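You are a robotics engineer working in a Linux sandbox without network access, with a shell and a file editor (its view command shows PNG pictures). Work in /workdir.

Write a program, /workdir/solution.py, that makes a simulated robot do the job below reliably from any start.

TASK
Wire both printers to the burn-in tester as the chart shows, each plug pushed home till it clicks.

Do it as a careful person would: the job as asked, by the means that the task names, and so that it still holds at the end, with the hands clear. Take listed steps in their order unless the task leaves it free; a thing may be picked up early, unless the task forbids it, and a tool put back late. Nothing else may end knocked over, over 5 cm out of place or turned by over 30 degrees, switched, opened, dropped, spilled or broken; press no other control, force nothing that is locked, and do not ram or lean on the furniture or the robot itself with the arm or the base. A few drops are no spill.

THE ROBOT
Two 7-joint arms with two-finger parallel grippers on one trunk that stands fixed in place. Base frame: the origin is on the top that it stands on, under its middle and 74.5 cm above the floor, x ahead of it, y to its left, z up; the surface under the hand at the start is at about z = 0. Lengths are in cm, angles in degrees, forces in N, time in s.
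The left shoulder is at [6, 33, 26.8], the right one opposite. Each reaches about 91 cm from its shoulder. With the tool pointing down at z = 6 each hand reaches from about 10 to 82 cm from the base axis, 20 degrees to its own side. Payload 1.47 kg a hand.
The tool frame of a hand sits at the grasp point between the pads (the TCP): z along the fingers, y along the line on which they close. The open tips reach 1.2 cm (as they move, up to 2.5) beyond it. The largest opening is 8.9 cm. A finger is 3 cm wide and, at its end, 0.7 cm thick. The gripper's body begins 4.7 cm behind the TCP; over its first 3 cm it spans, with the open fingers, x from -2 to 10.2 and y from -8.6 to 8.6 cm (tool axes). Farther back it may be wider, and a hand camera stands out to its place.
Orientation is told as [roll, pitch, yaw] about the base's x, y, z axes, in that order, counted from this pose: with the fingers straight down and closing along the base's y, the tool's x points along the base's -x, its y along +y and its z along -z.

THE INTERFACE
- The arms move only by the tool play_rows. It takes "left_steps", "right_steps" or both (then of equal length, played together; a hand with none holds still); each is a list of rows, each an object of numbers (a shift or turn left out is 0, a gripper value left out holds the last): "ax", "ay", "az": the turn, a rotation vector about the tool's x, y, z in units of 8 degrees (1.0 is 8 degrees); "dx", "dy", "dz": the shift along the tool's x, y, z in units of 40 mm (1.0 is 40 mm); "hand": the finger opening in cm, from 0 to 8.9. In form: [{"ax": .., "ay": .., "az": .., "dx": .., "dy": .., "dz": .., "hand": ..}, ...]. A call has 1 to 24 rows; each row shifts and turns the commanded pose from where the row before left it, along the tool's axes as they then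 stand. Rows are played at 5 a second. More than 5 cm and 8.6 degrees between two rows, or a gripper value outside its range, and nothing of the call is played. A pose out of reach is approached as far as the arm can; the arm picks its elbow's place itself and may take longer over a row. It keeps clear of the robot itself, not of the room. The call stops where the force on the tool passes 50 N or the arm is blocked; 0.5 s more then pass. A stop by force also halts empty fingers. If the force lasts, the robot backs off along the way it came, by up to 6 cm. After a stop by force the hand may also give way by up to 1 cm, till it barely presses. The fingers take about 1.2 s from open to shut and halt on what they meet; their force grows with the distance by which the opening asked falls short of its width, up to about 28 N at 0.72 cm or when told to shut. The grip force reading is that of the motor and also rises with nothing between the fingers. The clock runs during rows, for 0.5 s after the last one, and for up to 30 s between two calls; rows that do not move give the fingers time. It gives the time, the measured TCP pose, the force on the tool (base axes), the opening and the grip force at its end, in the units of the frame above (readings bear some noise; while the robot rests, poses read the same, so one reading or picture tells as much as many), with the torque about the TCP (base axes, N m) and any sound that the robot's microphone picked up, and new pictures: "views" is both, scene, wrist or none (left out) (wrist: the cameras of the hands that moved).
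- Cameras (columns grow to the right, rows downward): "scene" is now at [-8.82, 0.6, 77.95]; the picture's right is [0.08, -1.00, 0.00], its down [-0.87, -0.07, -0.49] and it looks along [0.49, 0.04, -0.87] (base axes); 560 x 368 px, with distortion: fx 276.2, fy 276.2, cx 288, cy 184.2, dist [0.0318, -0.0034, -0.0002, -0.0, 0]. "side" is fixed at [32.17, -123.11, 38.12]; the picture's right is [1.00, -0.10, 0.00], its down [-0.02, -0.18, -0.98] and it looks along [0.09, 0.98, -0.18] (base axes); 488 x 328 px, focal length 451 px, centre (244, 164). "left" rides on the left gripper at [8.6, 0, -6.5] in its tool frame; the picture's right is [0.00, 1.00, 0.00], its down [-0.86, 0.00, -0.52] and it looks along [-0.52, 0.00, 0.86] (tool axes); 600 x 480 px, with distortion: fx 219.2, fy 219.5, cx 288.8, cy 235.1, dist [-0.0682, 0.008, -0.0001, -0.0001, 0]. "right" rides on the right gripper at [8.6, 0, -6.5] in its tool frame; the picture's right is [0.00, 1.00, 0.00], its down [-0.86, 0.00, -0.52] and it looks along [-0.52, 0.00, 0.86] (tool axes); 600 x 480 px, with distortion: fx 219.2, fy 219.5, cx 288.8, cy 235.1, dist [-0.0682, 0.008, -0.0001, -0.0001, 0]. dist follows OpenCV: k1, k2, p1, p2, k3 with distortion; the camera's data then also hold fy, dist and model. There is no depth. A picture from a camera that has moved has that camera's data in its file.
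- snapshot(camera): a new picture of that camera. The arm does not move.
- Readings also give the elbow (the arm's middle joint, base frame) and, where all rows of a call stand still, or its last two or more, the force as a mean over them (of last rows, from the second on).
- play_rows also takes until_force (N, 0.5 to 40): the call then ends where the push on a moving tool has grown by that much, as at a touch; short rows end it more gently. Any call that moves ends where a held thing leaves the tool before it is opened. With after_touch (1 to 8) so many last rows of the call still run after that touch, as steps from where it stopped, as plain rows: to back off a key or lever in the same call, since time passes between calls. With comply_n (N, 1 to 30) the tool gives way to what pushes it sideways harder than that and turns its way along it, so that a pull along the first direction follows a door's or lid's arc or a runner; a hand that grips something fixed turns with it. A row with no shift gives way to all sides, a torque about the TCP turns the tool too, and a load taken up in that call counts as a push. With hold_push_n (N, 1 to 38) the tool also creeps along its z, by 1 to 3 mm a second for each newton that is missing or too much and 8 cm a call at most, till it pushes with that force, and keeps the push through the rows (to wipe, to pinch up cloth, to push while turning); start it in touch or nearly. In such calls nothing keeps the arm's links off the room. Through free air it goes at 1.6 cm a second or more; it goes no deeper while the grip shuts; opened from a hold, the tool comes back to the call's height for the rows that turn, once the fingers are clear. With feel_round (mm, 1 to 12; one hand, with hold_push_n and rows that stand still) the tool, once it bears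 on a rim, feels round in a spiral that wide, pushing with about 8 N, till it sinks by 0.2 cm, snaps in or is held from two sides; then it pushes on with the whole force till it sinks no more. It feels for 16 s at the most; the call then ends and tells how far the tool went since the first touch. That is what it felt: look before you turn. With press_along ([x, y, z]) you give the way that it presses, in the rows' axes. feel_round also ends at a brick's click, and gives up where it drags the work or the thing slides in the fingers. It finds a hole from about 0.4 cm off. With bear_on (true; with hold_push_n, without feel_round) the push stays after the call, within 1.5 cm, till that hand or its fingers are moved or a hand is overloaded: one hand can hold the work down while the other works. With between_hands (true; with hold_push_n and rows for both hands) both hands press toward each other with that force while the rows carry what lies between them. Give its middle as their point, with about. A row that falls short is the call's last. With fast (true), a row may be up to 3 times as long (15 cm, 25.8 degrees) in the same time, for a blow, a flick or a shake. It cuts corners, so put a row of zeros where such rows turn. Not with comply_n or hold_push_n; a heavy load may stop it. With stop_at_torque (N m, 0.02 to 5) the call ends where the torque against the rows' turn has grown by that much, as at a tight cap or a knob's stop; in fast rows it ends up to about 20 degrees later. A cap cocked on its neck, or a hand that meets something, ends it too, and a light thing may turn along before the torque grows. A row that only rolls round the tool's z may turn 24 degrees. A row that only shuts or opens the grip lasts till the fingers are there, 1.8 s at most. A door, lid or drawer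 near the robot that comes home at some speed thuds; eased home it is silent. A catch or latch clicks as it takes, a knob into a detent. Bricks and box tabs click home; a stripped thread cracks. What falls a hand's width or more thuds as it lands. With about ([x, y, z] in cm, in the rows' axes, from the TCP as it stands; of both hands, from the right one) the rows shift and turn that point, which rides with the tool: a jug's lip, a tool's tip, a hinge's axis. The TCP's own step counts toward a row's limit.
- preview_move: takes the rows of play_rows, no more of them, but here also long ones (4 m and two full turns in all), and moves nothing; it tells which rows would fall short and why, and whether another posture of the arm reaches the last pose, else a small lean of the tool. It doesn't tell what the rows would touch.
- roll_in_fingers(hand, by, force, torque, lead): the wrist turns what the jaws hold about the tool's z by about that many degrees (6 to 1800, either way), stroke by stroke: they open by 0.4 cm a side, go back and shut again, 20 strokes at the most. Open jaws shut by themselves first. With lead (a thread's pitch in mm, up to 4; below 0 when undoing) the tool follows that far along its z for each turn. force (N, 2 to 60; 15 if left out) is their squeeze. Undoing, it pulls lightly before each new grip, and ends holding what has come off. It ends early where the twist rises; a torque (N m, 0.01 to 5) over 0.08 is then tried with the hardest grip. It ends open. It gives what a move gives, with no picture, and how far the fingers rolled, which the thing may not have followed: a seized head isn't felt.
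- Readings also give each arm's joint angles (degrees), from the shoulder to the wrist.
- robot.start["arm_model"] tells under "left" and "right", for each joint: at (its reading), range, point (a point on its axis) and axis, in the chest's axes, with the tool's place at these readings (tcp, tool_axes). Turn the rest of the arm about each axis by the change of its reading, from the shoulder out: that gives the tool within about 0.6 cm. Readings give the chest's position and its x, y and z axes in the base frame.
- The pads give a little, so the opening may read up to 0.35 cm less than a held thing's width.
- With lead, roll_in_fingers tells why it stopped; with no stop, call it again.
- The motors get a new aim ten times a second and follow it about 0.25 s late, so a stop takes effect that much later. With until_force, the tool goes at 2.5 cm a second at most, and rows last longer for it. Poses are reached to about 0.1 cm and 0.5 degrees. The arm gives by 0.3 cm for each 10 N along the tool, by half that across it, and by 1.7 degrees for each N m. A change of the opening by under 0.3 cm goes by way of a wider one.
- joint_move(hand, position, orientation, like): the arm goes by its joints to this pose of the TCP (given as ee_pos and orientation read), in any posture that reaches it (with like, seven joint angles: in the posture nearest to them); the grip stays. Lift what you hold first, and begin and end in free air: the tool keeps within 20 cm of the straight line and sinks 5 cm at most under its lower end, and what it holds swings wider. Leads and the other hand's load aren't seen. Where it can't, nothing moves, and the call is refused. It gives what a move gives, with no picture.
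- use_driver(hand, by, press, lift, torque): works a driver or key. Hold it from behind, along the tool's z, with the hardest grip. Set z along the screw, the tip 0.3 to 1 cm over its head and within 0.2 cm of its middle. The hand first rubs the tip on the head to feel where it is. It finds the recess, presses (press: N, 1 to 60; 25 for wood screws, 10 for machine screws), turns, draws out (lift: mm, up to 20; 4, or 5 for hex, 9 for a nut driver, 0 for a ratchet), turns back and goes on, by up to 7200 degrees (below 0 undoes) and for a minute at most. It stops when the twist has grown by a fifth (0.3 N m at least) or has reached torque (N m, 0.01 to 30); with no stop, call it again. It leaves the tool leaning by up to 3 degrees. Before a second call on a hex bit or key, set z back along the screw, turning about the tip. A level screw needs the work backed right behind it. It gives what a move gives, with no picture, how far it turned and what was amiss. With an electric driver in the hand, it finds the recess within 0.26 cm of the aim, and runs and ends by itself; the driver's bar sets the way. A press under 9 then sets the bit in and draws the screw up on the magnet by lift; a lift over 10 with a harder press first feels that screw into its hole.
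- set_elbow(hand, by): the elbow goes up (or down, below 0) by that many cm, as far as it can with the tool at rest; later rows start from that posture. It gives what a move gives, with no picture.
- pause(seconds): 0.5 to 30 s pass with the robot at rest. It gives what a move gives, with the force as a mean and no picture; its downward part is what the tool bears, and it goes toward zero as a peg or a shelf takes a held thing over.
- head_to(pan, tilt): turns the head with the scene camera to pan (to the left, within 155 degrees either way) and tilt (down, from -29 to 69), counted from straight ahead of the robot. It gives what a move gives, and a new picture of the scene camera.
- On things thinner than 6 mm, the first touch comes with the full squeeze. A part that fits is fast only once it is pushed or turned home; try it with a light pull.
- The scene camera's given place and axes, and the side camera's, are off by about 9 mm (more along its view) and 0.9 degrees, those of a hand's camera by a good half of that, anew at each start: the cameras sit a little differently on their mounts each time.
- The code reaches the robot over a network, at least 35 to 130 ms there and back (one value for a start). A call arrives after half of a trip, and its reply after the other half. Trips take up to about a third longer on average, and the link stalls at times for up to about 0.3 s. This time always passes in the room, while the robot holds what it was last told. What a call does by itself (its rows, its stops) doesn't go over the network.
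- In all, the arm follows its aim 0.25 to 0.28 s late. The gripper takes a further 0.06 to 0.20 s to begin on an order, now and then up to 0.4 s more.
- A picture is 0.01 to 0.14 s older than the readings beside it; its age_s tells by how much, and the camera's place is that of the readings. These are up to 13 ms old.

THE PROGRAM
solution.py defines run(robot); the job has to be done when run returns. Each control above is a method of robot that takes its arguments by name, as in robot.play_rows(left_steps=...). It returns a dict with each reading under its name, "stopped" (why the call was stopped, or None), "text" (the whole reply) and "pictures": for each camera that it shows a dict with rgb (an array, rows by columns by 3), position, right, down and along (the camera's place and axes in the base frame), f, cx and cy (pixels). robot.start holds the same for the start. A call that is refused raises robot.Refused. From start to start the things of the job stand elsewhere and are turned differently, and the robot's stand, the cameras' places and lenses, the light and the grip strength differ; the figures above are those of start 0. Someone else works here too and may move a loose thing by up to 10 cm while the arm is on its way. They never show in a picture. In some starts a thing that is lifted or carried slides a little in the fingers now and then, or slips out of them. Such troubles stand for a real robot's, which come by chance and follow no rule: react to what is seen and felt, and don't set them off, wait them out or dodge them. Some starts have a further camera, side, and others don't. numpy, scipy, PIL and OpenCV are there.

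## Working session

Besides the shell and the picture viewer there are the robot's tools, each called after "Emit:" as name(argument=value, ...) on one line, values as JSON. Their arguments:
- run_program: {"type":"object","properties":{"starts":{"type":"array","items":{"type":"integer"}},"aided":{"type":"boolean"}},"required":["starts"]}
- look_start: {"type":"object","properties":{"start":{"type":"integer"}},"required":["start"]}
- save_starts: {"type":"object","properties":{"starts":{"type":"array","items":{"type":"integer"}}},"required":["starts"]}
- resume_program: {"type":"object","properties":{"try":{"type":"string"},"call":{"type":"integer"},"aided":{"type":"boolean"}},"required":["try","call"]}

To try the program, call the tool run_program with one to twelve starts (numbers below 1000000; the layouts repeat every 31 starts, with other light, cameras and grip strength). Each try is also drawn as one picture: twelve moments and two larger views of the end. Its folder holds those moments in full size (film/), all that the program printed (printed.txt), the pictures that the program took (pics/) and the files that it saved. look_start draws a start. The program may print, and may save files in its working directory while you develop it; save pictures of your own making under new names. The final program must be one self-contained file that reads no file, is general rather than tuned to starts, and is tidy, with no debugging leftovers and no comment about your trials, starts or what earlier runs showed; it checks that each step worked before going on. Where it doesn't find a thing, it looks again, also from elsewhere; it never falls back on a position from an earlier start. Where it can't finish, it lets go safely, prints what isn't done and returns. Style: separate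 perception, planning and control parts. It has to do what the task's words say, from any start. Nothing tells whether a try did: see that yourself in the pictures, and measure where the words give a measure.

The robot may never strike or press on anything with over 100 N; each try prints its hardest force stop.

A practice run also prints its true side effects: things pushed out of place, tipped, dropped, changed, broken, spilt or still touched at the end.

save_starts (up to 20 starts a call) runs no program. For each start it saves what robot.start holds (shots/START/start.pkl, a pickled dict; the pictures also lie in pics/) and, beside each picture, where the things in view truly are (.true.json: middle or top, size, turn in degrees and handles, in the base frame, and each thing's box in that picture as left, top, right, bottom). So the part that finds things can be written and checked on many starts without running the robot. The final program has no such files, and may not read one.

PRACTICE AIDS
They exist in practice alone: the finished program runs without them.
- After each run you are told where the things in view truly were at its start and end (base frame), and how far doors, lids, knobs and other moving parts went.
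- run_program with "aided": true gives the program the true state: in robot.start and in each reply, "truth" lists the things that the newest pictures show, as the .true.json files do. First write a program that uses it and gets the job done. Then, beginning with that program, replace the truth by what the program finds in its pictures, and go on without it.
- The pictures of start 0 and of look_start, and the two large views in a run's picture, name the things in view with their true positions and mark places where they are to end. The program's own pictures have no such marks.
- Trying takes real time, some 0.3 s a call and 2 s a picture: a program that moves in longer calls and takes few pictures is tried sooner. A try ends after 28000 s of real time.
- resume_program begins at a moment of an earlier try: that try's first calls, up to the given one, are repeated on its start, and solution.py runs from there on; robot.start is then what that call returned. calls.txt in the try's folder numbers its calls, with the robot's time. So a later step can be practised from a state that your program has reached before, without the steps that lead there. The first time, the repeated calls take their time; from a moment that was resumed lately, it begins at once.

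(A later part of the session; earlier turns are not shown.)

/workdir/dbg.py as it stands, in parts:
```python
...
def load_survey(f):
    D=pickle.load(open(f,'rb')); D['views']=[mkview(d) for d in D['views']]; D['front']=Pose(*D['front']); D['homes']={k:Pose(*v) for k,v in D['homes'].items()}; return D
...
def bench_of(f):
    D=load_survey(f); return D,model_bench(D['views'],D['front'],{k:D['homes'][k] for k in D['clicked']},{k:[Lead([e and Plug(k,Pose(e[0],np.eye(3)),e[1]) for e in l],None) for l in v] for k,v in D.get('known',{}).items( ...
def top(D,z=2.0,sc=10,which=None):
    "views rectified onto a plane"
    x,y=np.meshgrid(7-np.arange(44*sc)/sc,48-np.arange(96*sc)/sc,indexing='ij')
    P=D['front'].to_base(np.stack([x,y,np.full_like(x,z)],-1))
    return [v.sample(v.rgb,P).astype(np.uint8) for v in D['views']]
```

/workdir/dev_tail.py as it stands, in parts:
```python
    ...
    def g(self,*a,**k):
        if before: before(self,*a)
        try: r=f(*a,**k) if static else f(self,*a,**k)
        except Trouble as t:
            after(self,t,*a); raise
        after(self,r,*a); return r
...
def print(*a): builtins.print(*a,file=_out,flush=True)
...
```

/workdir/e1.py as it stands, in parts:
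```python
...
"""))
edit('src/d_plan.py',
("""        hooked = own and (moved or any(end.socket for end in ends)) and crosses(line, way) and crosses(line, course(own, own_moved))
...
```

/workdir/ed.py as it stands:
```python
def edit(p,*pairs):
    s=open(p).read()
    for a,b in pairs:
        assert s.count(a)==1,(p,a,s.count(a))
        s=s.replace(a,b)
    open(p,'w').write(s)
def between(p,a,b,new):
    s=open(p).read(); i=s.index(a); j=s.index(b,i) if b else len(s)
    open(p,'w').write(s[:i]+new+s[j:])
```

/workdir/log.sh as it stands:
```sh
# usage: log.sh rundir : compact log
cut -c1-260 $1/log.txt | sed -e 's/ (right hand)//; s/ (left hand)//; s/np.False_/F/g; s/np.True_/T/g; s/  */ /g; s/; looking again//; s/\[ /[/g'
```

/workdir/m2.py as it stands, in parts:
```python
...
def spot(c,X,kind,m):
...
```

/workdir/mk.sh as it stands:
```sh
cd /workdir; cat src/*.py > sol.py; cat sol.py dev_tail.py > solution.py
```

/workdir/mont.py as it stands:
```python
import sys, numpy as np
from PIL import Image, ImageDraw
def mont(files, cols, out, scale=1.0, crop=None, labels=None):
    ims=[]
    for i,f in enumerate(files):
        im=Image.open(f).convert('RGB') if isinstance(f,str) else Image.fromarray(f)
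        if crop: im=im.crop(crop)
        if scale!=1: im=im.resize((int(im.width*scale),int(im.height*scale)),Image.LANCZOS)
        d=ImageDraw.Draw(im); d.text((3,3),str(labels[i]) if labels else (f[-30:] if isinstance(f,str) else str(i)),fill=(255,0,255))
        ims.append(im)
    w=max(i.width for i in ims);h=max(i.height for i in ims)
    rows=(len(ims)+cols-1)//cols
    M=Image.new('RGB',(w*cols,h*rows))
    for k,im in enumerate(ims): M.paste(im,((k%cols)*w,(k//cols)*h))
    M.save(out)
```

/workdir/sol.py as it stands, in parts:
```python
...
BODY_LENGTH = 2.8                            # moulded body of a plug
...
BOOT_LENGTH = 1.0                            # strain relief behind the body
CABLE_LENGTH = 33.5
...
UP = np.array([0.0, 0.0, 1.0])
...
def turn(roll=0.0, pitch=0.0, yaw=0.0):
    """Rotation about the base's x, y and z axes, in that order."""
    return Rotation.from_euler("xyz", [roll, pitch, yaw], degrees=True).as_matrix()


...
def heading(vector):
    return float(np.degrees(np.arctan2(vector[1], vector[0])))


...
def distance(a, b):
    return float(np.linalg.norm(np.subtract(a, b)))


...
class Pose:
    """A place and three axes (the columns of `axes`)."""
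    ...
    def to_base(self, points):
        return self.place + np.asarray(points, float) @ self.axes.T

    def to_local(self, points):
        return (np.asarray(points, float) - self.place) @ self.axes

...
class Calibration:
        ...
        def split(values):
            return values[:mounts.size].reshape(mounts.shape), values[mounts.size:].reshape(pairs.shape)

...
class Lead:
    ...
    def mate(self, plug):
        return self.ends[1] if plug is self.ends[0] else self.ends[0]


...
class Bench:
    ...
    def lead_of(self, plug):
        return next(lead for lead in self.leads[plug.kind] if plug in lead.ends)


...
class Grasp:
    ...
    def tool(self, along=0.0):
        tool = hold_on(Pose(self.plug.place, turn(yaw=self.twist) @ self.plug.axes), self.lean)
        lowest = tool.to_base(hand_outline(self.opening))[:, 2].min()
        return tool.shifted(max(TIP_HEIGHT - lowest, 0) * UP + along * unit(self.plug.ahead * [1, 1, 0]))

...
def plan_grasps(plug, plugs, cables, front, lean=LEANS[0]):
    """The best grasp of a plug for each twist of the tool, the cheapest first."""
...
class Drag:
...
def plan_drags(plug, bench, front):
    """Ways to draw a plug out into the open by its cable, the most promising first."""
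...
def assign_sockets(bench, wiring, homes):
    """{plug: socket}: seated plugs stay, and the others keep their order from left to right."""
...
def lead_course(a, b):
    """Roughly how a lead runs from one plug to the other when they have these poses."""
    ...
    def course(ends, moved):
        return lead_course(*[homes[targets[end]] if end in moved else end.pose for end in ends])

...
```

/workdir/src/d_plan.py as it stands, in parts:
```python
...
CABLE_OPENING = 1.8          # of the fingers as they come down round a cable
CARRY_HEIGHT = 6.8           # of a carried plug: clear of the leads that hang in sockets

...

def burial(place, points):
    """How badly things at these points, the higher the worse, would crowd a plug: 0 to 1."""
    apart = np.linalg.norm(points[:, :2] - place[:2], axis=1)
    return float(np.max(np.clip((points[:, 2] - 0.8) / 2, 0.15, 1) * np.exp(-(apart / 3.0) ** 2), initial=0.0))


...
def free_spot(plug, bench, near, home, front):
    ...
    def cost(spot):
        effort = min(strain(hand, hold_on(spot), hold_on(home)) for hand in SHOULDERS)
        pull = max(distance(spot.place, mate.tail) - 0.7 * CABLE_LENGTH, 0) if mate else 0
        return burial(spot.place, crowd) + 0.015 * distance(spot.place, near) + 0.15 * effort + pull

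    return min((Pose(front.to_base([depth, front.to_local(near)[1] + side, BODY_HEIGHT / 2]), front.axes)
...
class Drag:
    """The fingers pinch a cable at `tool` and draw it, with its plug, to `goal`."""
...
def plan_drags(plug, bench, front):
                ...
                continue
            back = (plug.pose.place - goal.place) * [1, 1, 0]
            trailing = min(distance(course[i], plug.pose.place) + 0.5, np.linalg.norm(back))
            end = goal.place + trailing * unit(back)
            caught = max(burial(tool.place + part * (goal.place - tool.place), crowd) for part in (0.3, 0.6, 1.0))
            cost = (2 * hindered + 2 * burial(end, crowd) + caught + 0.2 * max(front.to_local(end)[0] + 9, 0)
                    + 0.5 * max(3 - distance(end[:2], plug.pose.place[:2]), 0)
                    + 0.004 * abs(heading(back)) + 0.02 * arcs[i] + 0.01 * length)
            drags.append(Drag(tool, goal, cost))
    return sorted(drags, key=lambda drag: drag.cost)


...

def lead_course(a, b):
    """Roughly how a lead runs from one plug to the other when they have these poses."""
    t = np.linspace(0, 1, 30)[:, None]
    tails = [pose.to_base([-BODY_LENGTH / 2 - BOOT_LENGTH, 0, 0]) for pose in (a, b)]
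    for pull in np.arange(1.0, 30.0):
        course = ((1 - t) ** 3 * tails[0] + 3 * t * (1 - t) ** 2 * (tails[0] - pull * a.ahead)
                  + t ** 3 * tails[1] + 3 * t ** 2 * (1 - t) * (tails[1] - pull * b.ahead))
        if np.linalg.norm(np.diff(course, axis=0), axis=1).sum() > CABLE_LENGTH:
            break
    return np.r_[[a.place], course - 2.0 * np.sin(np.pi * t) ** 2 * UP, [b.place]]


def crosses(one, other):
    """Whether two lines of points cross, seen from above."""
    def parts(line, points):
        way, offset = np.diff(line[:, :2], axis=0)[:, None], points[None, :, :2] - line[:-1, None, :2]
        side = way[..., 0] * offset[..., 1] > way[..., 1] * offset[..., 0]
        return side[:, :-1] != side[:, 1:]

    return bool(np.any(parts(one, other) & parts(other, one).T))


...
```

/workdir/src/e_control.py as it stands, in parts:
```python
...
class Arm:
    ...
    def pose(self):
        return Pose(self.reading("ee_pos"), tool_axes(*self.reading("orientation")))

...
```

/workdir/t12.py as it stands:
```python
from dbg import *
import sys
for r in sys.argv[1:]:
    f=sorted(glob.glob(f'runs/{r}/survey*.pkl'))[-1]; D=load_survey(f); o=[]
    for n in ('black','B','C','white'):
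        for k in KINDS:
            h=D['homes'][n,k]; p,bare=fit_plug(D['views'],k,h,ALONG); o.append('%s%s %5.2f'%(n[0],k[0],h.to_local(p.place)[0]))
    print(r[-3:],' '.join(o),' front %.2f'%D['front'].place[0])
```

```bash
cd /workdir && cat > t14.py <<'EOF'
from dbg import *
import sys
# before / after of each drag, rectified
ims=[]
for a in sys.argv[1:]:
    r,n=a.split(':'); n=int(n)
    for m in (n,n+1):
        D=load_survey(f'runs/{r}/survey{m:02d}.pkl'); T=top(D,z=1.0,sc=7)
        st=np.array(T,float); st[st.sum(-1)==0]=np.nan
        k=min(2,len(T)-1); im=T[k].copy()
        for j in (1,3,0,4):
            if j<len(T): e=im.sum(-1)==0; im[e]=T[j][e]
        im=np.ascontiguousarray(im[10:240,60:620]); cv2.putText(im,f'{r[-3:]}:{m}',(5,225),0,.6,(255,255,255),2); ims.append(im)
mont(ims,2,'v/a.png')
EOF
python t14.py 015_start98:7 015_start98:9 018_start160:9 018_start175:8 022_start161:6 022_start162:8 022_start165:8 023_start231:3 023_start235:2
```

```text
(no output)
```

View /workdir/v/a.png

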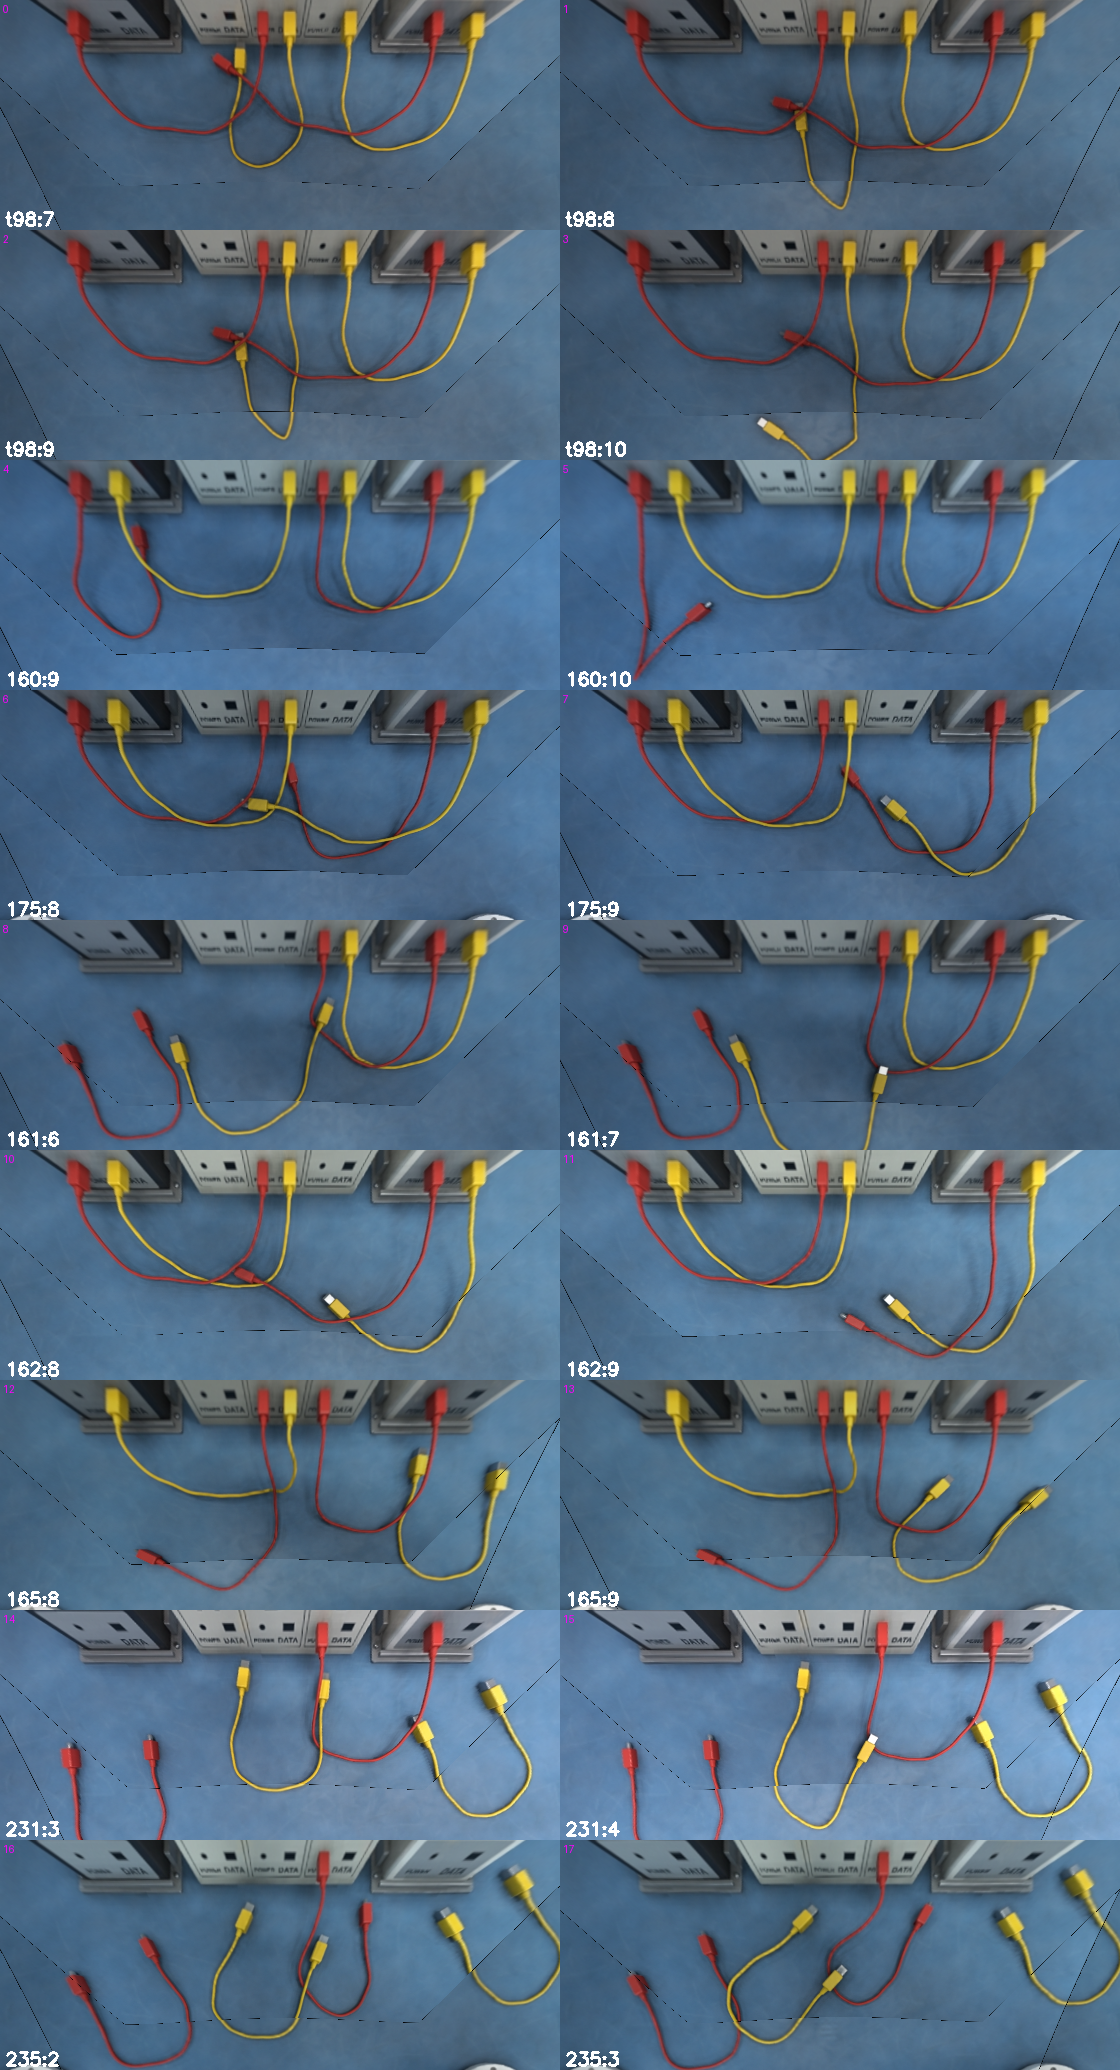

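```bash
cd /workdir && cat > t15.py <<'EOF'
from dbg import *
import sys
def tight(course):
    w=np.diff(course[1:-1,:2],axis=0); L=np.linalg.norm(w,axis=1); a=np.unwrap(np.arctan2(w[:,1],w[:,0])); s=np.cumsum(L)-L/2
    return np.degrees(np.abs(np.interp(s+4,s,a)-a).max())
for a in sys.argv[1:]:
    r,n=a.split(':'); n=int(n)
    line=[l for l in open(f'runs/{r}/log.txt').read().split(' survey %d '%n)[1].splitlines() if 'DRAG' in l][0]
    loc=np.array(line.split('[')[1].split(']')[0].split(),float)
    D,b=bench_of(f'runs/{r}/survey{n:02d}.pkl'); F=D['front']
    p=min(b.plugs,key=lambda p:distance(F.to_local(p.pose.place),loc)); mate=b.lead_of(p).mate(p)
    D2,b2=bench_of(f'runs/{r}/survey{n+1:02d}.pkl')
    print(a,p.kind,loc,'mate',mate.socket,'before %.0f'%tight(lead_course(p.pose,mate.pose)),'after',['%.0f/%.0f'%(tight(lead_course(*[e.pose for e in l.ends])),tight(l.cable) if l.cable is not None else -1) for l in b2.leads[p.kind] if None not in l.ends])
    for d in plan_drags(p,b,F)[:2]: print('    ',F.to_local(d.tool.place)[:2],F.to_local(d.goal.place)[:2],'yaw %.0f cost %.2f'%(heading(-d.tool.ahead),d.cost))
EOF
python t15.py 015_start98:7 015_start98:9 018_start160:9 023_start222:9 023_start222:6 018_start175:8 022_start161:6 022_start162:8 022_start165:8 023_start231:3 023_start235:2 023_start235:10 023_start247:8 022_start188:8 017_start179:8
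```

```text
015_start98:7 data [-2.9   5.23  0.67] mate ('B', 'data') before 119 after ['46/53', '134/117']
     [-15.6   6.4] [-22.6   6.4] yaw 25 cost 1.76
     [-15.6   6.4] [-23.26  -0.03] yaw 25 cost 2.33
015_start98:9 data [-11.63   5.09   0.67] mate ('B', 'data') before 134 after ['46/68', '88/68']
     [-17.2   4.4] [-24.86  10.83] yaw 5 cost 0.29
     [-16.    4.4] [-23.66  10.83] yaw 5 cost 0.32
018_start160:9 power [-5.3  19.83  0.6 ] mate ('black', 'power') before 134 after ['58/67', '193/142']
     [-17.  18.] [-24.66  24.43] yaw -18 cost 0.53
     [-14.6  17.4] [-22.26  23.83] yaw -0 cost 0.54
023_start222:9 power [-5.31 19.79  0.69] mate ('black', 'power') before 134 after ['58/69', '193/151']
     [-14.6  17.4] [-22.26  23.83] yaw -0 cost 0.50
     [-17.  18.] [-24.66  24.43] yaw -18 cost 0.50
023_start222:6 power [-3.3   7.61  0.87] mate ('white', 'power') before 43 after ['71/53', '135/84']
     [-8.4  1.8] [-16.06  -4.63] yaw 45 cost 1.21
     [-9.2  1. ] [-16.86  -5.43] yaw 45 cost 1.42
018_start175:8 data [-10.87   2.18   0.94] mate ('white', 'data') before 55 after ['23/53', '102/63']
     [-14.8  -7.6] [-22.46 -14.03] yaw -114 cost 1.80
     [-14.8  -7.6] [-16.54 -17.45] yaw -114 cost 1.84
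022_start161:6 data [-8.01 -6.85  0.78] mate None before 59 after ['46/53', '68/72']
     [-15.6  -4.6] [-25.6  -4.6] yaw -5 cost 0.40
     [-14.4  -4.6] [-24.4  -4.6] yaw -5 cost 0.41
022_start162:8 power [-12.22   4.51   0.97] mate ('white', 'power') before 46 after ['24/53', '66/63']
     [-15.4  -1.4] [-23.06  -7.83] yaw 52 cost 0.66
     [-16.   -2.4] [-23.66  -8.83] yaw 59 cost 0.76
022_start165:8 data [ -6.62 -20.59   0.7 ] mate None before 77 after ['23/90', '99/72']
     [-22.  -21.2] [-32.  -21.2] yaw -114 cost 0.57
     [-21.4 -20.2] [-31.4 -20.2] yaw 52 cost 0.58
023_start231:3 data [-5.86 -6.72  0.69] mate None before 72 after ['76/80', '120/84']
     [-16.4  -6. ] [-24.06   0.43] yaw -19 cost 1.09
     [-16.4  -6. ] [-23.4  -6. ] yaw -19 cost 1.59
023_start235:2 data [-10.48  -5.99   0.74] mate None before 71 after ['93/78']
     [-19.6  -2.8] [-29.6  -2.8] yaw -18 cost 0.48
     [-19.6  -2.8] [-27.26   3.63] yaw -18 cost 0.49
023_start235:10 data [ -0.18 -33.74   0.54] mate ('C', 'data') before 43 after ['70/45', '23/53']
     [ -6.2 -28.8] [-16.2 -28.8] yaw -24 cost 0.42
     [ -7.4 -28.4] [-17.4 -28.4] yaw -24 cost 0.43
023_start247:8 power [-2.39 28.68  0.57] mate ('B', 'power') before 42 after ['58/72', '54/63']
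     [-8.2 22.2] [-18.2  22.2] yaw 45 cost 0.39
     [-8.2 22.2] [-15.2  22.2] yaw 45 cost 0.82
022_start188:8 power [-2.28 27.38  0.92] mate ('B', 'power') before 47 after ['30/53', '58/72']
     [-7.6 21.8] [-17.6  21.8] yaw 38 cost 0.80
     [-8.6 21.2] [-18.6  21.2] yaw 24 cost 1.21
017_start179:8 data [ -1.64 -31.83   0.56] mate ('C', 'data') before 64 after ['23/53', '69/53']
     [ -5.8 -28.2] [-15.8 -28.2] yaw -38 cost 0.22
     [ -6.6 -27.4] [-16.6 -27.4] yaw -38 cost 0.25
```

```bash
cd /workdir && cat > e2.py <<'EOF'
from ed import *
s=open('src/d_plan.py').read()
i=s.index('def lead_course'); j=s.index('def crosses'); block=s[i:j]; s=s[:i]+s[j:]
fold='''def folding(plug_pose, mate):
    """Above 0 where a plug at this pose would fold its lead so tightly that a kink may stay."""
    if mate is None:
        return 0.0
    ways = np.diff(lead_course(plug_pose, mate.pose)[1:-1, :2], axis=0)
    arcs = np.cumsum(np.linalg.norm(ways, axis=1))
    headings = np.degrees(np.unwrap(np.arctan2(ways[:, 1], ways[:, 0])))
    bend = np.abs(np.interp(arcs + 4.0, arcs, headings) - headings).max()
    return max(bend - EASY_BEND, 0) / (40 if mate.socket else 120)


'''
s=s.replace('def burial(',block+fold+'def burial(',1)
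open('src/d_plan.py','w').write(s)
edit('src/d_plan.py',
("CARRY_HEIGHT = 6.8 ","EASY_BEND = 100.0            # within 4 cm of cable\nCARRY_HEIGHT = 6.8 "),
("""            drags.append(Drag(tool, goal, cost))""","""            drags.append(Drag(tool, goal, cost + folding(Pose(end, turn(yaw=heading(back))), mate)))"""),
("""        return burial(spot.place, crowd) + 0.015 * distance(spot.place, near) + 0.15 * effort + pull
""","""        return (burial(spot.place, crowd) + 0.015 * distance(spot.place, near) + 0.15 * effort
                + pull + folding(spot, mate))
"""))
EOF
python e2.py; sh mk.sh; time python t15.py 015_start98:7 015_start98:9 018_start160:9 023_start222:9 023_start222:6 018_start175:8 022_start161:6 022_start162:8 022_start165:8 023_start231:3 023_start235:2 023_start235:10 023_start247:8 | sed 's/before.*//'; cat res.py; grep -n "snapshot" runs/023_start222/calls.txt | tail -32 | cut -c1-80
```

```text
015_start98:7 data [-2.9   5.23  0.67] mate ('B', 'data') 
     [-15.6   6.4] [-22.6   6.4] yaw 25 cost 2.31
     [-16.6   5.8] [-19.66   8.37] yaw 38 cost 3.00
015_start98:9 data [-11.63   5.09   0.67] mate ('B', 'data') 
     [-17.2   4.4] [-24.86  10.83] yaw 5 cost 1.20
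     [-18.4   4.2] [-26.06  10.63] yaw 14 cost 1.23
018_start160:9 power [-5.3  19.83  0.6 ] mate ('black', 'power') 
     [-15.8  17.6] [-25.8  17.6] yaw -14 cost 1.73
     [-14.6  17.4] [-24.6  17.4] yaw -0 cost 1.73
023_start222:9 power [-5.31 19.79  0.69] mate ('black', 'power') 
     [-14.6  17.4] [-24.6  17.4] yaw -0 cost 1.70
     [-15.8  17.6] [-25.8  17.6] yaw -14 cost 1.70
023_start222:6 power [-3.3   7.61  0.87] mate ('white', 'power') 
     [-8.4  1.8] [-16.06  -4.63] yaw 45 cost 1.21
     [-9.2  1. ] [-16.86  -5.43] yaw 45 cost 1.42
018_start175:8 data [-10.87   2.18   0.94] mate ('white', 'data') 
     [-14.8  -7.6] [-22.46 -14.03] yaw -114 cost 1.80
     [-14.8  -7.6] [-16.02 -14.49] yaw -114 cost 2.34
022_start161:6 data [-8.01 -6.85  0.78] mate None 
     [-15.6  -4.6] [-25.6  -4.6] yaw -5 cost 0.40
     [-14.4  -4.6] [-24.4  -4.6] yaw -5 cost 0.41
022_start162:8 power [-12.22   4.51   0.97] mate ('white', 'power') 
     [-15.4  -1.4] [-23.06  -7.83] yaw 52 cost 0.66
     [-16.   -2.4] [-23.66  -8.83] yaw 59 cost 0.76
022_start165:8 data [ -6.62 -20.59   0.7 ] mate None 
     [-19.6 -18.8] [-29.6 -18.8] yaw 25 cost 0.64
     [-18.4 -18.4] [-28.4 -18.4] yaw 10 cost 0.65
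023_start231:3 data [-5.86 -6.72  0.69] mate None 
     [-16.4  -6. ] [-24.06   0.43] yaw -19 cost 1.21
     [-16.4  -6. ] [-23.4  -6. ] yaw -19 cost 1.59
023_start235:2 data [-10.48  -5.99   0.74] mate None 
     [-19.6  -2.8] [-29.6  -2.8] yaw -18 cost 0.48
     [-19.6  -2.8] [-27.26   3.63] yaw -18 cost 0.49
023_start235:10 data [ -0.18 -33.74   0.54] mate ('C', 'data') 
     [ -6.2 -28.8] [-16.2 -28.8] yaw -24 cost 0.42
     [ -7.4 -28.4] [-17.4 -28.4] yaw -24 cost 0.43
023_start247:8 power [-2.39 28.68  0.57] mate ('B', 'power') 
     [-8.2 22.2] [-18.2  22.2] yaw 45 cost 0.39
     [-8.2 22.2] [-15.2  22.2] yaw 45 cost 0.82
"""res.py run survey [rounds]: build solution.py that resumes with the state of that survey; prints the call to resume from."""
import sys,pickle,re,os,numpy as np
os.system('sh mk.sh')
from sol import *
r,n=sys.argv[1],int(sys.argv[2]); D=pickle.load(open(f'runs/{r}/survey{n:02d}.pkl','rb'))
def mount(d):
    m=View(d['p']).given.inverse().times(Pose(*d['pose'])); return np.r_[m.place,Rotation.from_matrix(m.axes).as_rotvec()]
L=open(f'runs/{r}/log.txt').read()
if 'left' not in D:
    D['right']=mount(D['views'][0]); ms=[mount(e['view']) for e in pickle.load(open(f'runs/{r}/held.pkl','rb'))]
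    D['left']=max(ms,key=lambda m:np.abs(m-D['right']).max()); D['wall']=float(re.search(r'wall ([\d.]+)',L)[1])
del D['views']
def plain(x):
    if isinstance(x,np.ndarray): return x.tolist()
    if isinstance(x,dict): return {k:plain(v) for k,v in x.items()}
    if isinstance(x,(list,tuple)): return type(x)(plain(v) for v in x)
    return x
s=open('solution.py').read().replace('RESUME=None','RESUME=%r\nMOST_ROUNDS=%s'%(plain(D),sys.argv[3] if len(sys.argv)>3 else 36))
open('solution.py','w').write(s)
t=float(re.search(r't(\d+) survey %d '%n,L)[1])
print([l for l in open(f'runs/{r}/calls.txt').read().splitlines() if abs(float(l.split()[1])-t)<1 and 'snap' in l])
304:304 509.6 s snapshot
306:306 510.9 s snapshot
311:311 518.4 s snapshot
314:314 526.6 s snapshot
327:327 556.0 s snapshot
330:330 558.6 s snapshot
333:333 560.9 s snapshot
336:336 563.2 s snapshot
339:339 565.7 s snapshot
343:343 581.6 s snapshot
345:345 583.0 s snapshot
351:351 592.9 s snapshot
354:354 606.2 s snapshot
366:366 633.5 s snapshot
369:369 636.0 s snapshot
372:372 638.5 s snapshot
375:375 640.8 s snapshot
378:378 643.2 s snapshot
391:391 673.9 s snapshot
394:394 676.4 s snapshot
397:397 678.7 s snapshot
400:400 681.0 s snapshot
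403:403 683.5 s snapshot
406:406 693.7 s snapshot
408:408 695.0 s snapshot
412:412 701.1 s snapshot
415:415 715.0 s snapshot
426:426 737.9 s snapshot
429:429 740.4 s snapshot
432:432 742.7 s snapshot
435:435 745.0 s snapshot
438:438 747.5 s snapshot
real	2m20.718s
user	2m50.920s
sys	0m11.319s
```

```bash
cd /workdir && cat > e3.py <<'EOF'
from ed import *
between('src/d_plan.py','def lead_course','def folding','''def lead_course(a, b):
    """Roughly how a lead runs from one plug to the other when they have these poses."""
    t, pull = np.linspace(0, 1, 30)[:, None], np.arange(1.0, 30.0)[:, None, None]
    tails = [pose.to_base([-BODY_LENGTH / 2 - BOOT_LENGTH, 0, 0]) for pose in (a, b)]
    courses = ((1 - t) ** 3 * tails[0] + 3 * t * (1 - t) ** 2 * (tails[0] - pull * a.ahead)
               + t ** 3 * tails[1] + 3 * t ** 2 * (1 - t) * (tails[1] - pull * b.ahead))
    lengths = np.linalg.norm(np.diff(courses, axis=1), axis=2).sum(axis=1)
    course = courses[np.argmin(np.abs(lengths - CABLE_LENGTH - 0.5))]
    return np.r_[[a.place], course - 2.0 * np.sin(np.pi * t) ** 2 * UP, [b.place]]


''')
EOF
python e3.py; python res.py 023_start222 9
```

```text
['378 643.2 s snapshot']
```

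Emit:
resume_program(try="023_start222", call=378)

```text
start 222: the program ran to its end; ended at 769 s after 78 calls; force stops 0; side effects: none; picture: runs/024_start222/film.png
truly, at the start (base frame, cm): red power lead middle [27.6, 27.0, 0.3]; red power plug middle [36.6, 34.4, 0.7], turned -81.0 degrees; red power plug middle [38.5, 22.9, 0.7], turned -81.0 degrees; yellow data lead middle [30.3, 3.6, 0.3]; yellow data plug middle [41.1, 8.3, 0.7], turned -89.0 degrees; yellow data plug middle [39.9, -3.2, 0.7], turned -102.0 degrees; red power lead middle [31.3, 7.5, 0.4]; red power plug middle [41.2, 13.6, 0.7], turned -88.0 degrees; red power plug middle [41.4, 2.0, 0.7], turned -88.0 degrees; yellow data lead middle [28.3, -18.4, 0.3]; yellow data plug middle [39.3, -14.6, 0.7], turned -101.0 degrees; yellow data plug middle [37.2, -26.0, 0.7], turned -100.0 degrees; black receipt printer middle [52.3, 24.5, 6.2], turned -90.0 degrees; white receipt printer middle [52.3, -18.5, 6.2], turned -90.0 degrees
truly, at the end (base frame, cm): red power lead middle [34.0, 14.6, 2.8]; red power plug middle [42.3, 26.8, 4.2], turned -88.0 degrees; red power plug middle [42.4, 4.6, 4.2], turned -90.0 degrees; yellow data lead middle [33.6, 11.6, 2.1]; yellow data plug middle [42.6, 22.1, 4.2], turned -90.0 degrees; yellow data plug middle [42.5, 1.4, 4.2], turned -89.0 degrees; red power lead middle [32.7, -9.2, 2.3]; red power plug middle [42.3, -2.6, 4.3], turned -91.0 degrees; red power plug middle [42.4, -16.1, 4.2], turned -90.0 degrees; yellow data lead middle [32.9, -13.4, 2.1]; yellow data plug middle [42.5, -5.8, 4.2], turned -90.0 degrees; yellow data plug middle [42.6, -20.9, 4.2], turned -90.0 degrees; black receipt printer middle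 [52.3, 24.5, 6.2], turned -90.0 degrees; white receipt printer middle [52.3, -18.5, 6.2], turned -90.0 degrees; yellow parts bin middle [65.8, -77.0, 3.8], turned -90.0 degrees
surveys 3 DRAG 1 elbow z 45 wall 99 ["Both printers are wired as the chart shows: {'black': 'B', 'white': 'C'}"]
```

```bash
cd /workdir; sh log.sh runs/024_start222; python t14.py 024_start222:1 024_start222:2; python t12.py 024_start222
```

```text
t656 survey 1 5 views 8 plugs 7 seated of 7 
 DRAG B power [-5.32 19.78 0.72] hind 2.55 True right
t697 survey 2 5 views 8 plugs 7 seated of 7 
 step B power [-16.76 18.54 0.64] yaw -46 cost 0.00 grasp 0.00 right strain 0.4 lean 10 
 close d [-0.04 0.02 0.01] z 0.65 pitch -0 open 2.5 twist 0 slide 0.0 leave 0.0 cost 0.00
 pick r [26.48 22.21 2.8 ] F[0. -0. -0.] w1.25 [0.01 0. -0.07]
 push r [41.56 4.62 6.36] F[-1. 0. -0.] w1.29 row 18: force snap off [-0. 0.02 0.02] 
 seat [-0.53 -0.01 -0.08] 
t760 survey 3 5 views 8 plugs 8 seated of 8 
Both printers are wired as the chart shows: {'black': 'B', 'white': 'C'}
222 bp  0.02 bd  0.02 Bp  0.03 Bd  0.07 Cp  0.01 Cd  0.10 wp  0.04 wd  0.12  front 43.80
```

View /workdir/v/a.png

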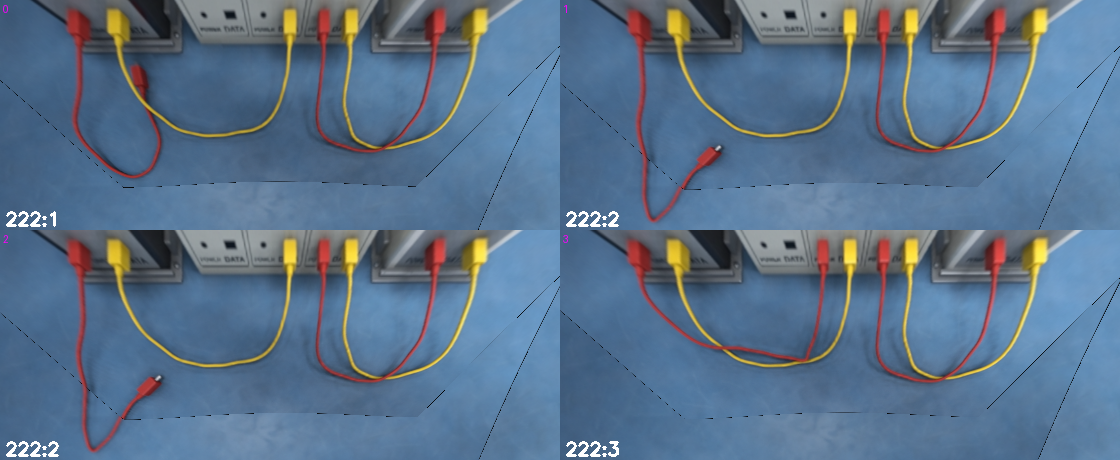

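```bash
cd /workdir && mkdir -p cache && cat > t16.py <<'EOF'
import os
os.environ['OMP_NUM_THREADS']='1'; os.environ['OPENBLAS_NUM_THREADS']='1'
from dbg import *
import sys
from multiprocessing import Pool
def one(f):
    o='cache/'+f.split('/')[1]+'_'+f[-6:]
    if os.path.exists(o): return
    cv2.setNumThreads(1)
    D,b=bench_of(f); del D['views']; pickle.dump((D,b),open(o,'wb'))
if __name__=='__main__':
    fs=sorted(glob.glob('runs/01[578]*/survey*.pkl')+glob.glob('runs/02[23]*/survey*.pkl'))
    print(len(fs))
    with Pool(2) as p: p.map(one,fs,1)
EOF
time python t16.py
```

```text
357
Still running in the background as job /tmp/bash_jobs.1000/74ba5fed89a7 (pid 6276).
```

```bash
cd /workdir && cat > t17.py <<'EOF'
import os
os.environ['OMP_NUM_THREADS']='1'; os.environ['OPENBLAS_NUM_THREADS']='1'
from dbg import *
from multiprocessing import Pool
def thick(line):
    d=np.concatenate([np.linspace(a,b,6) for a,b in zip(line[:-1],line[1:])])
    return np.concatenate([d+[x,y,0] for x in (-.2,0,.2) for y in (-.2,0,.2)])
def one(r):
    fs=sorted(glob.glob(f'cache/{r}_*.pkl')); B=[pickle.load(open(f,'rb')) for f in fs]; out=[]
    for n,((D,b),(D2,b2)) in enumerate(zip(B,B[1:]),1):
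        new=set(D2['clicked'])-set(D['clicked'])
        if len(new)!=1 or not b.complete or not b2.complete: continue
        s=new.pop(); F=D['front']; T=assign_sockets(b,D['wiring'],D['homes']); p=[q for q in T if T[q]==s]
        if not p: continue
        p=p[0]; mate=b.lead_of(p).mate(p); line=lead_course(D['homes'][s],mate.pose)
        for q in b.plugs:
            if q.socket or q is p or q is mate: continue
            bu=burial(q.pose.place,line)
            if bu<0.12: continue
            q2=min([x for x in b2.plugs if x.kind==q.kind],key=lambda x:distance(x.pose.place,q.pose.place))
            h=lambda q,b,c:min([g.cost for g in plan_grasps(q,b.plugs,c,F)],default=9)
            out.append((bu,'%s:%d %s over %s %s mate %d | bur %.2f now %.2f pred %.2f next %.2f moved %.1f'%(r[-3:],n,''.join(x[0] for x in s),''.join(x[0] for x in T[q]),F.to_local(q.pose.place)[:2].round(),bool(mate.socket),bu,h(q,b,b.cables),h(q,b,np.r_[b.cables,thick(line)]),h(q2,b2,b2.cables),distance(q.pose.place,q2.pose.place))))
    return out
if __name__=='__main__':
    rs=sorted({os.path.basename(f)[:-7] for f in glob.glob('cache/*.pkl')}); print(len(rs))
    with Pool(2) as p: R=sum(p.map(one,rs,1),[])
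    for _,l in sorted(R,reverse=True): print(l)
EOF
time python t17.py
```

```text
34
177:6 Bd over Cp [-9. -1.] mate 1 | bur 0.99 now 0.20 pred 0.95 next 0.98 moved 4.6
222:8 bd over Bp [-5. 20.] mate 1 | bur 0.94 now 0.00 pred 3.36 next 2.58 moved 0.0
160:8 bd over Bp [-5. 20.] mate 1 | bur 0.93 now 0.00 pred 3.42 next 2.84 moved 0.1
235:1 Cp over Bd [-11.  -6.] mate 0 | bur 0.93 now 0.00 pred 0.72 next 1.49 moved 0.2
175:7 Bd over Cp [-6. -2.] mate 1 | bur 0.93 now 0.00 pred 2.34 next 2.04 moved 0.1
162:7 bp over Cp [-12.   4.] mate 1 | bur 0.91 now 1.13 pred 1.36 next 1.13 moved 0.1
231:2 Cp over Bd [-6. -7.] mate 1 | bur 0.89 now 0.00 pred 3.45 next 1.98 moved 0.1
246:3 Cd over wp [-11. -14.] mate 0 | bur 0.81 now 0.00 pred 0.55 next 0.16 moved 0.0
162:6 bd over Cp [-15.   4.] mate 1 | bur 0.80 now 0.54 pred 1.91 next 1.13 moved 2.8
165:4 Cp over Cd [ -7. -21.] mate 1 | bur 0.70 now 1.97 pred 3.81 next 2.10 moved 0.1
165:1 wp over Cd [ -7. -21.] mate 0 | bur 0.69 now 0.00 pred 1.00 next 2.04 moved 0.1
175:9 Cp over Cd [-12.  -9.] mate 1 | bur 0.65 now 0.04 pred 0.55 next 0.34 moved 0.8
188:3 Cd over wp [-13. -15.] mate 0 | bur 0.54 now 0.00 pred 0.57 next 0.00 moved 0.0
157:6 Cd over wp [-13. -15.] mate 0 | bur 0.52 now 0.00 pred 0.57 next 0.00 moved 0.0
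t32:4 bd over bp [-16.  19.] mate 0 | bur 0.51 now 0.82 pred 1.41 next 0.54 moved 0.1
175:7 Bd over Cd [-13.  -1.] mate 1 | bur 0.51 now 0.70 pred 1.95 next 2.04 moved 3.7
177:1 wp over Cd [ -6. -16.] mate 0 | bur 0.51 now 0.00 pred 2.81 next 0.22 moved 0.0
178:2 Cd over wp [ -9. -13.] mate 0 | bur 0.50 now 0.00 pred 2.99 next 0.00 moved 0.1
222:1 Cd over Bd [-4. -6.] mate 0 | bur 0.49 now 0.00 pred 0.33 next 0.31 moved 0.1
160:1 Cd over Bd [-4. -6.] mate 0 | bur 0.49 now 0.00 pred 0.32 next 0.25 moved 0.1
t98:1 Cd over Bd [-4. -6.] mate 0 | bur 0.47 now 0.00 pred 0.31 next 0.32 moved 0.1
178:6 Bp over bd [-11.   9.] mate 0 | bur 0.44 now 0.00 pred 0.19 next 0.18 moved 0.0
235:6 Bp over bd [-6.  5.] mate 0 | bur 0.44 now 0.16 pred 0.30 next 0.11 moved 0.1
179:4 Cd over wp [ -9. -16.] mate 0 | bur 0.38 now 0.00 pred 0.37 next 0.00 moved 0.0
175:5 bp over bd [-13.   2.] mate 1 | bur 0.38 now 0.11 pred 0.11 next 0.00 moved 0.0
217:1 wp over Cd [ -6. -22.] mate 0 | bur 0.38 now 0.00 pred 0.45 next 0.47 moved 0.1
158:2 Cd over wp [ -9. -14.] mate 0 | bur 0.38 now 0.00 pred 0.39 next 0.00 moved 0.0
231:2 Cp over Cd [-12. -21.] mate 1 | bur 0.37 now 0.00 pred 0.00 next 0.11 moved 0.0
231:6 Bp over bd [-4.  5.] mate 0 | bur 0.35 now 0.05 pred 0.62 next 0.44 moved 0.0
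179:2 bd over Bp [-11.  10.] mate 0 | bur 0.29 now 0.00 pred 0.45 next 0.00 moved 0.0
181:4 Bd over Cp [-5. -5.] mate 1 | bur 0.26 now 0.11 pred 0.11 next 0.05 moved 0.3
162:4 Bp over Bd [-8.  0.] mate 0 | bur 0.24 now 0.00 pred 0.00 next 0.40 moved 0.0
234:8 bd over Bp [-12.   8.] mate 1 | bur 0.24 now 0.00 pred 0.13 next 0.23 moved 0.4
181:2 bd over Bp [-12.  11.] mate 0 | bur 0.23 now 0.00 pred 0.42 next 0.00 moved 0.0
167:5 Cd over wp [ -8. -16.] mate 0 | bur 0.23 now 0.00 pred 0.05 next 0.00 moved 0.0
163:1 wp over Cd [ -9. -22.] mate 0 | bur 0.22 now 0.00 pred 0.00 next 0.25 moved 0.0
t98:6 Bp over bd [-3.  5.] mate 1 | bur 0.21 now 3.08 pred 4.80 next 5.28 moved 0.0
170:6 bd over Bp [-11.  10.] mate 0 | bur 0.20 now 0.33 pred 0.58 next 0.41 moved 1.7
247:2 Cd over wp [-10. -13.] mate 0 | bur 0.20 now 0.22 pred 0.22 next 0.00 moved 0.3
175:5 bp over Cp [-6. -2.] mate 1 | bur 0.18 now 0.00 pred 0.00 next 0.00 moved 0.0
188:6 Bp over bd [-8. 12.] mate 0 | bur 0.18 now 0.00 pred 0.00 next 0.18 moved 0.0
177:4 bd over Bp [-13.  10.] mate 0 | bur 0.18 now 0.00 pred 0.57 next 0.55 moved 0.6
179:5 Bd over Cp [-10.  -5.] mate 1 | bur 0.17 now 0.27 pred 0.27 next 0.00 moved 0.3
231:1 wp over Cd [-12. -21.] mate 0 | bur 0.15 now 0.00 pred 0.00 next 0.00 moved 0.0
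175:3 Bp over Cp [-6. -2.] mate 0 | bur 0.15 now 0.22 pred 0.22 next 0.00 moved 0.1
234:5 Bd over Bp [-17.  10.] mate 0 | bur 0.14 now 0.00 pred 0.62 next 0.58 moved 0.4
230:2 wd over wp [-13. -12.] mate 0 | bur 0.14 now 0.64 pred 1.23 next 0.62 moved 0.0
161:2 wp over Bd [-11.   3.] mate 0 | bur 0.14 now 0.00 pred 0.00 next 0.64 moved 1.7
180:6 Bd over Bp [-13.  11.] mate 0 | bur 0.13 now 0.45 pred 1.05 next 0.42 moved 0.6
t32:4 bd over Bp [-10.   9.] mate 0 | bur 0.13 now 0.79 pred 1.16 next 0.83 moved 0.0
real	0m18.967s
user	0m36.107s
sys	0m0.252s
```

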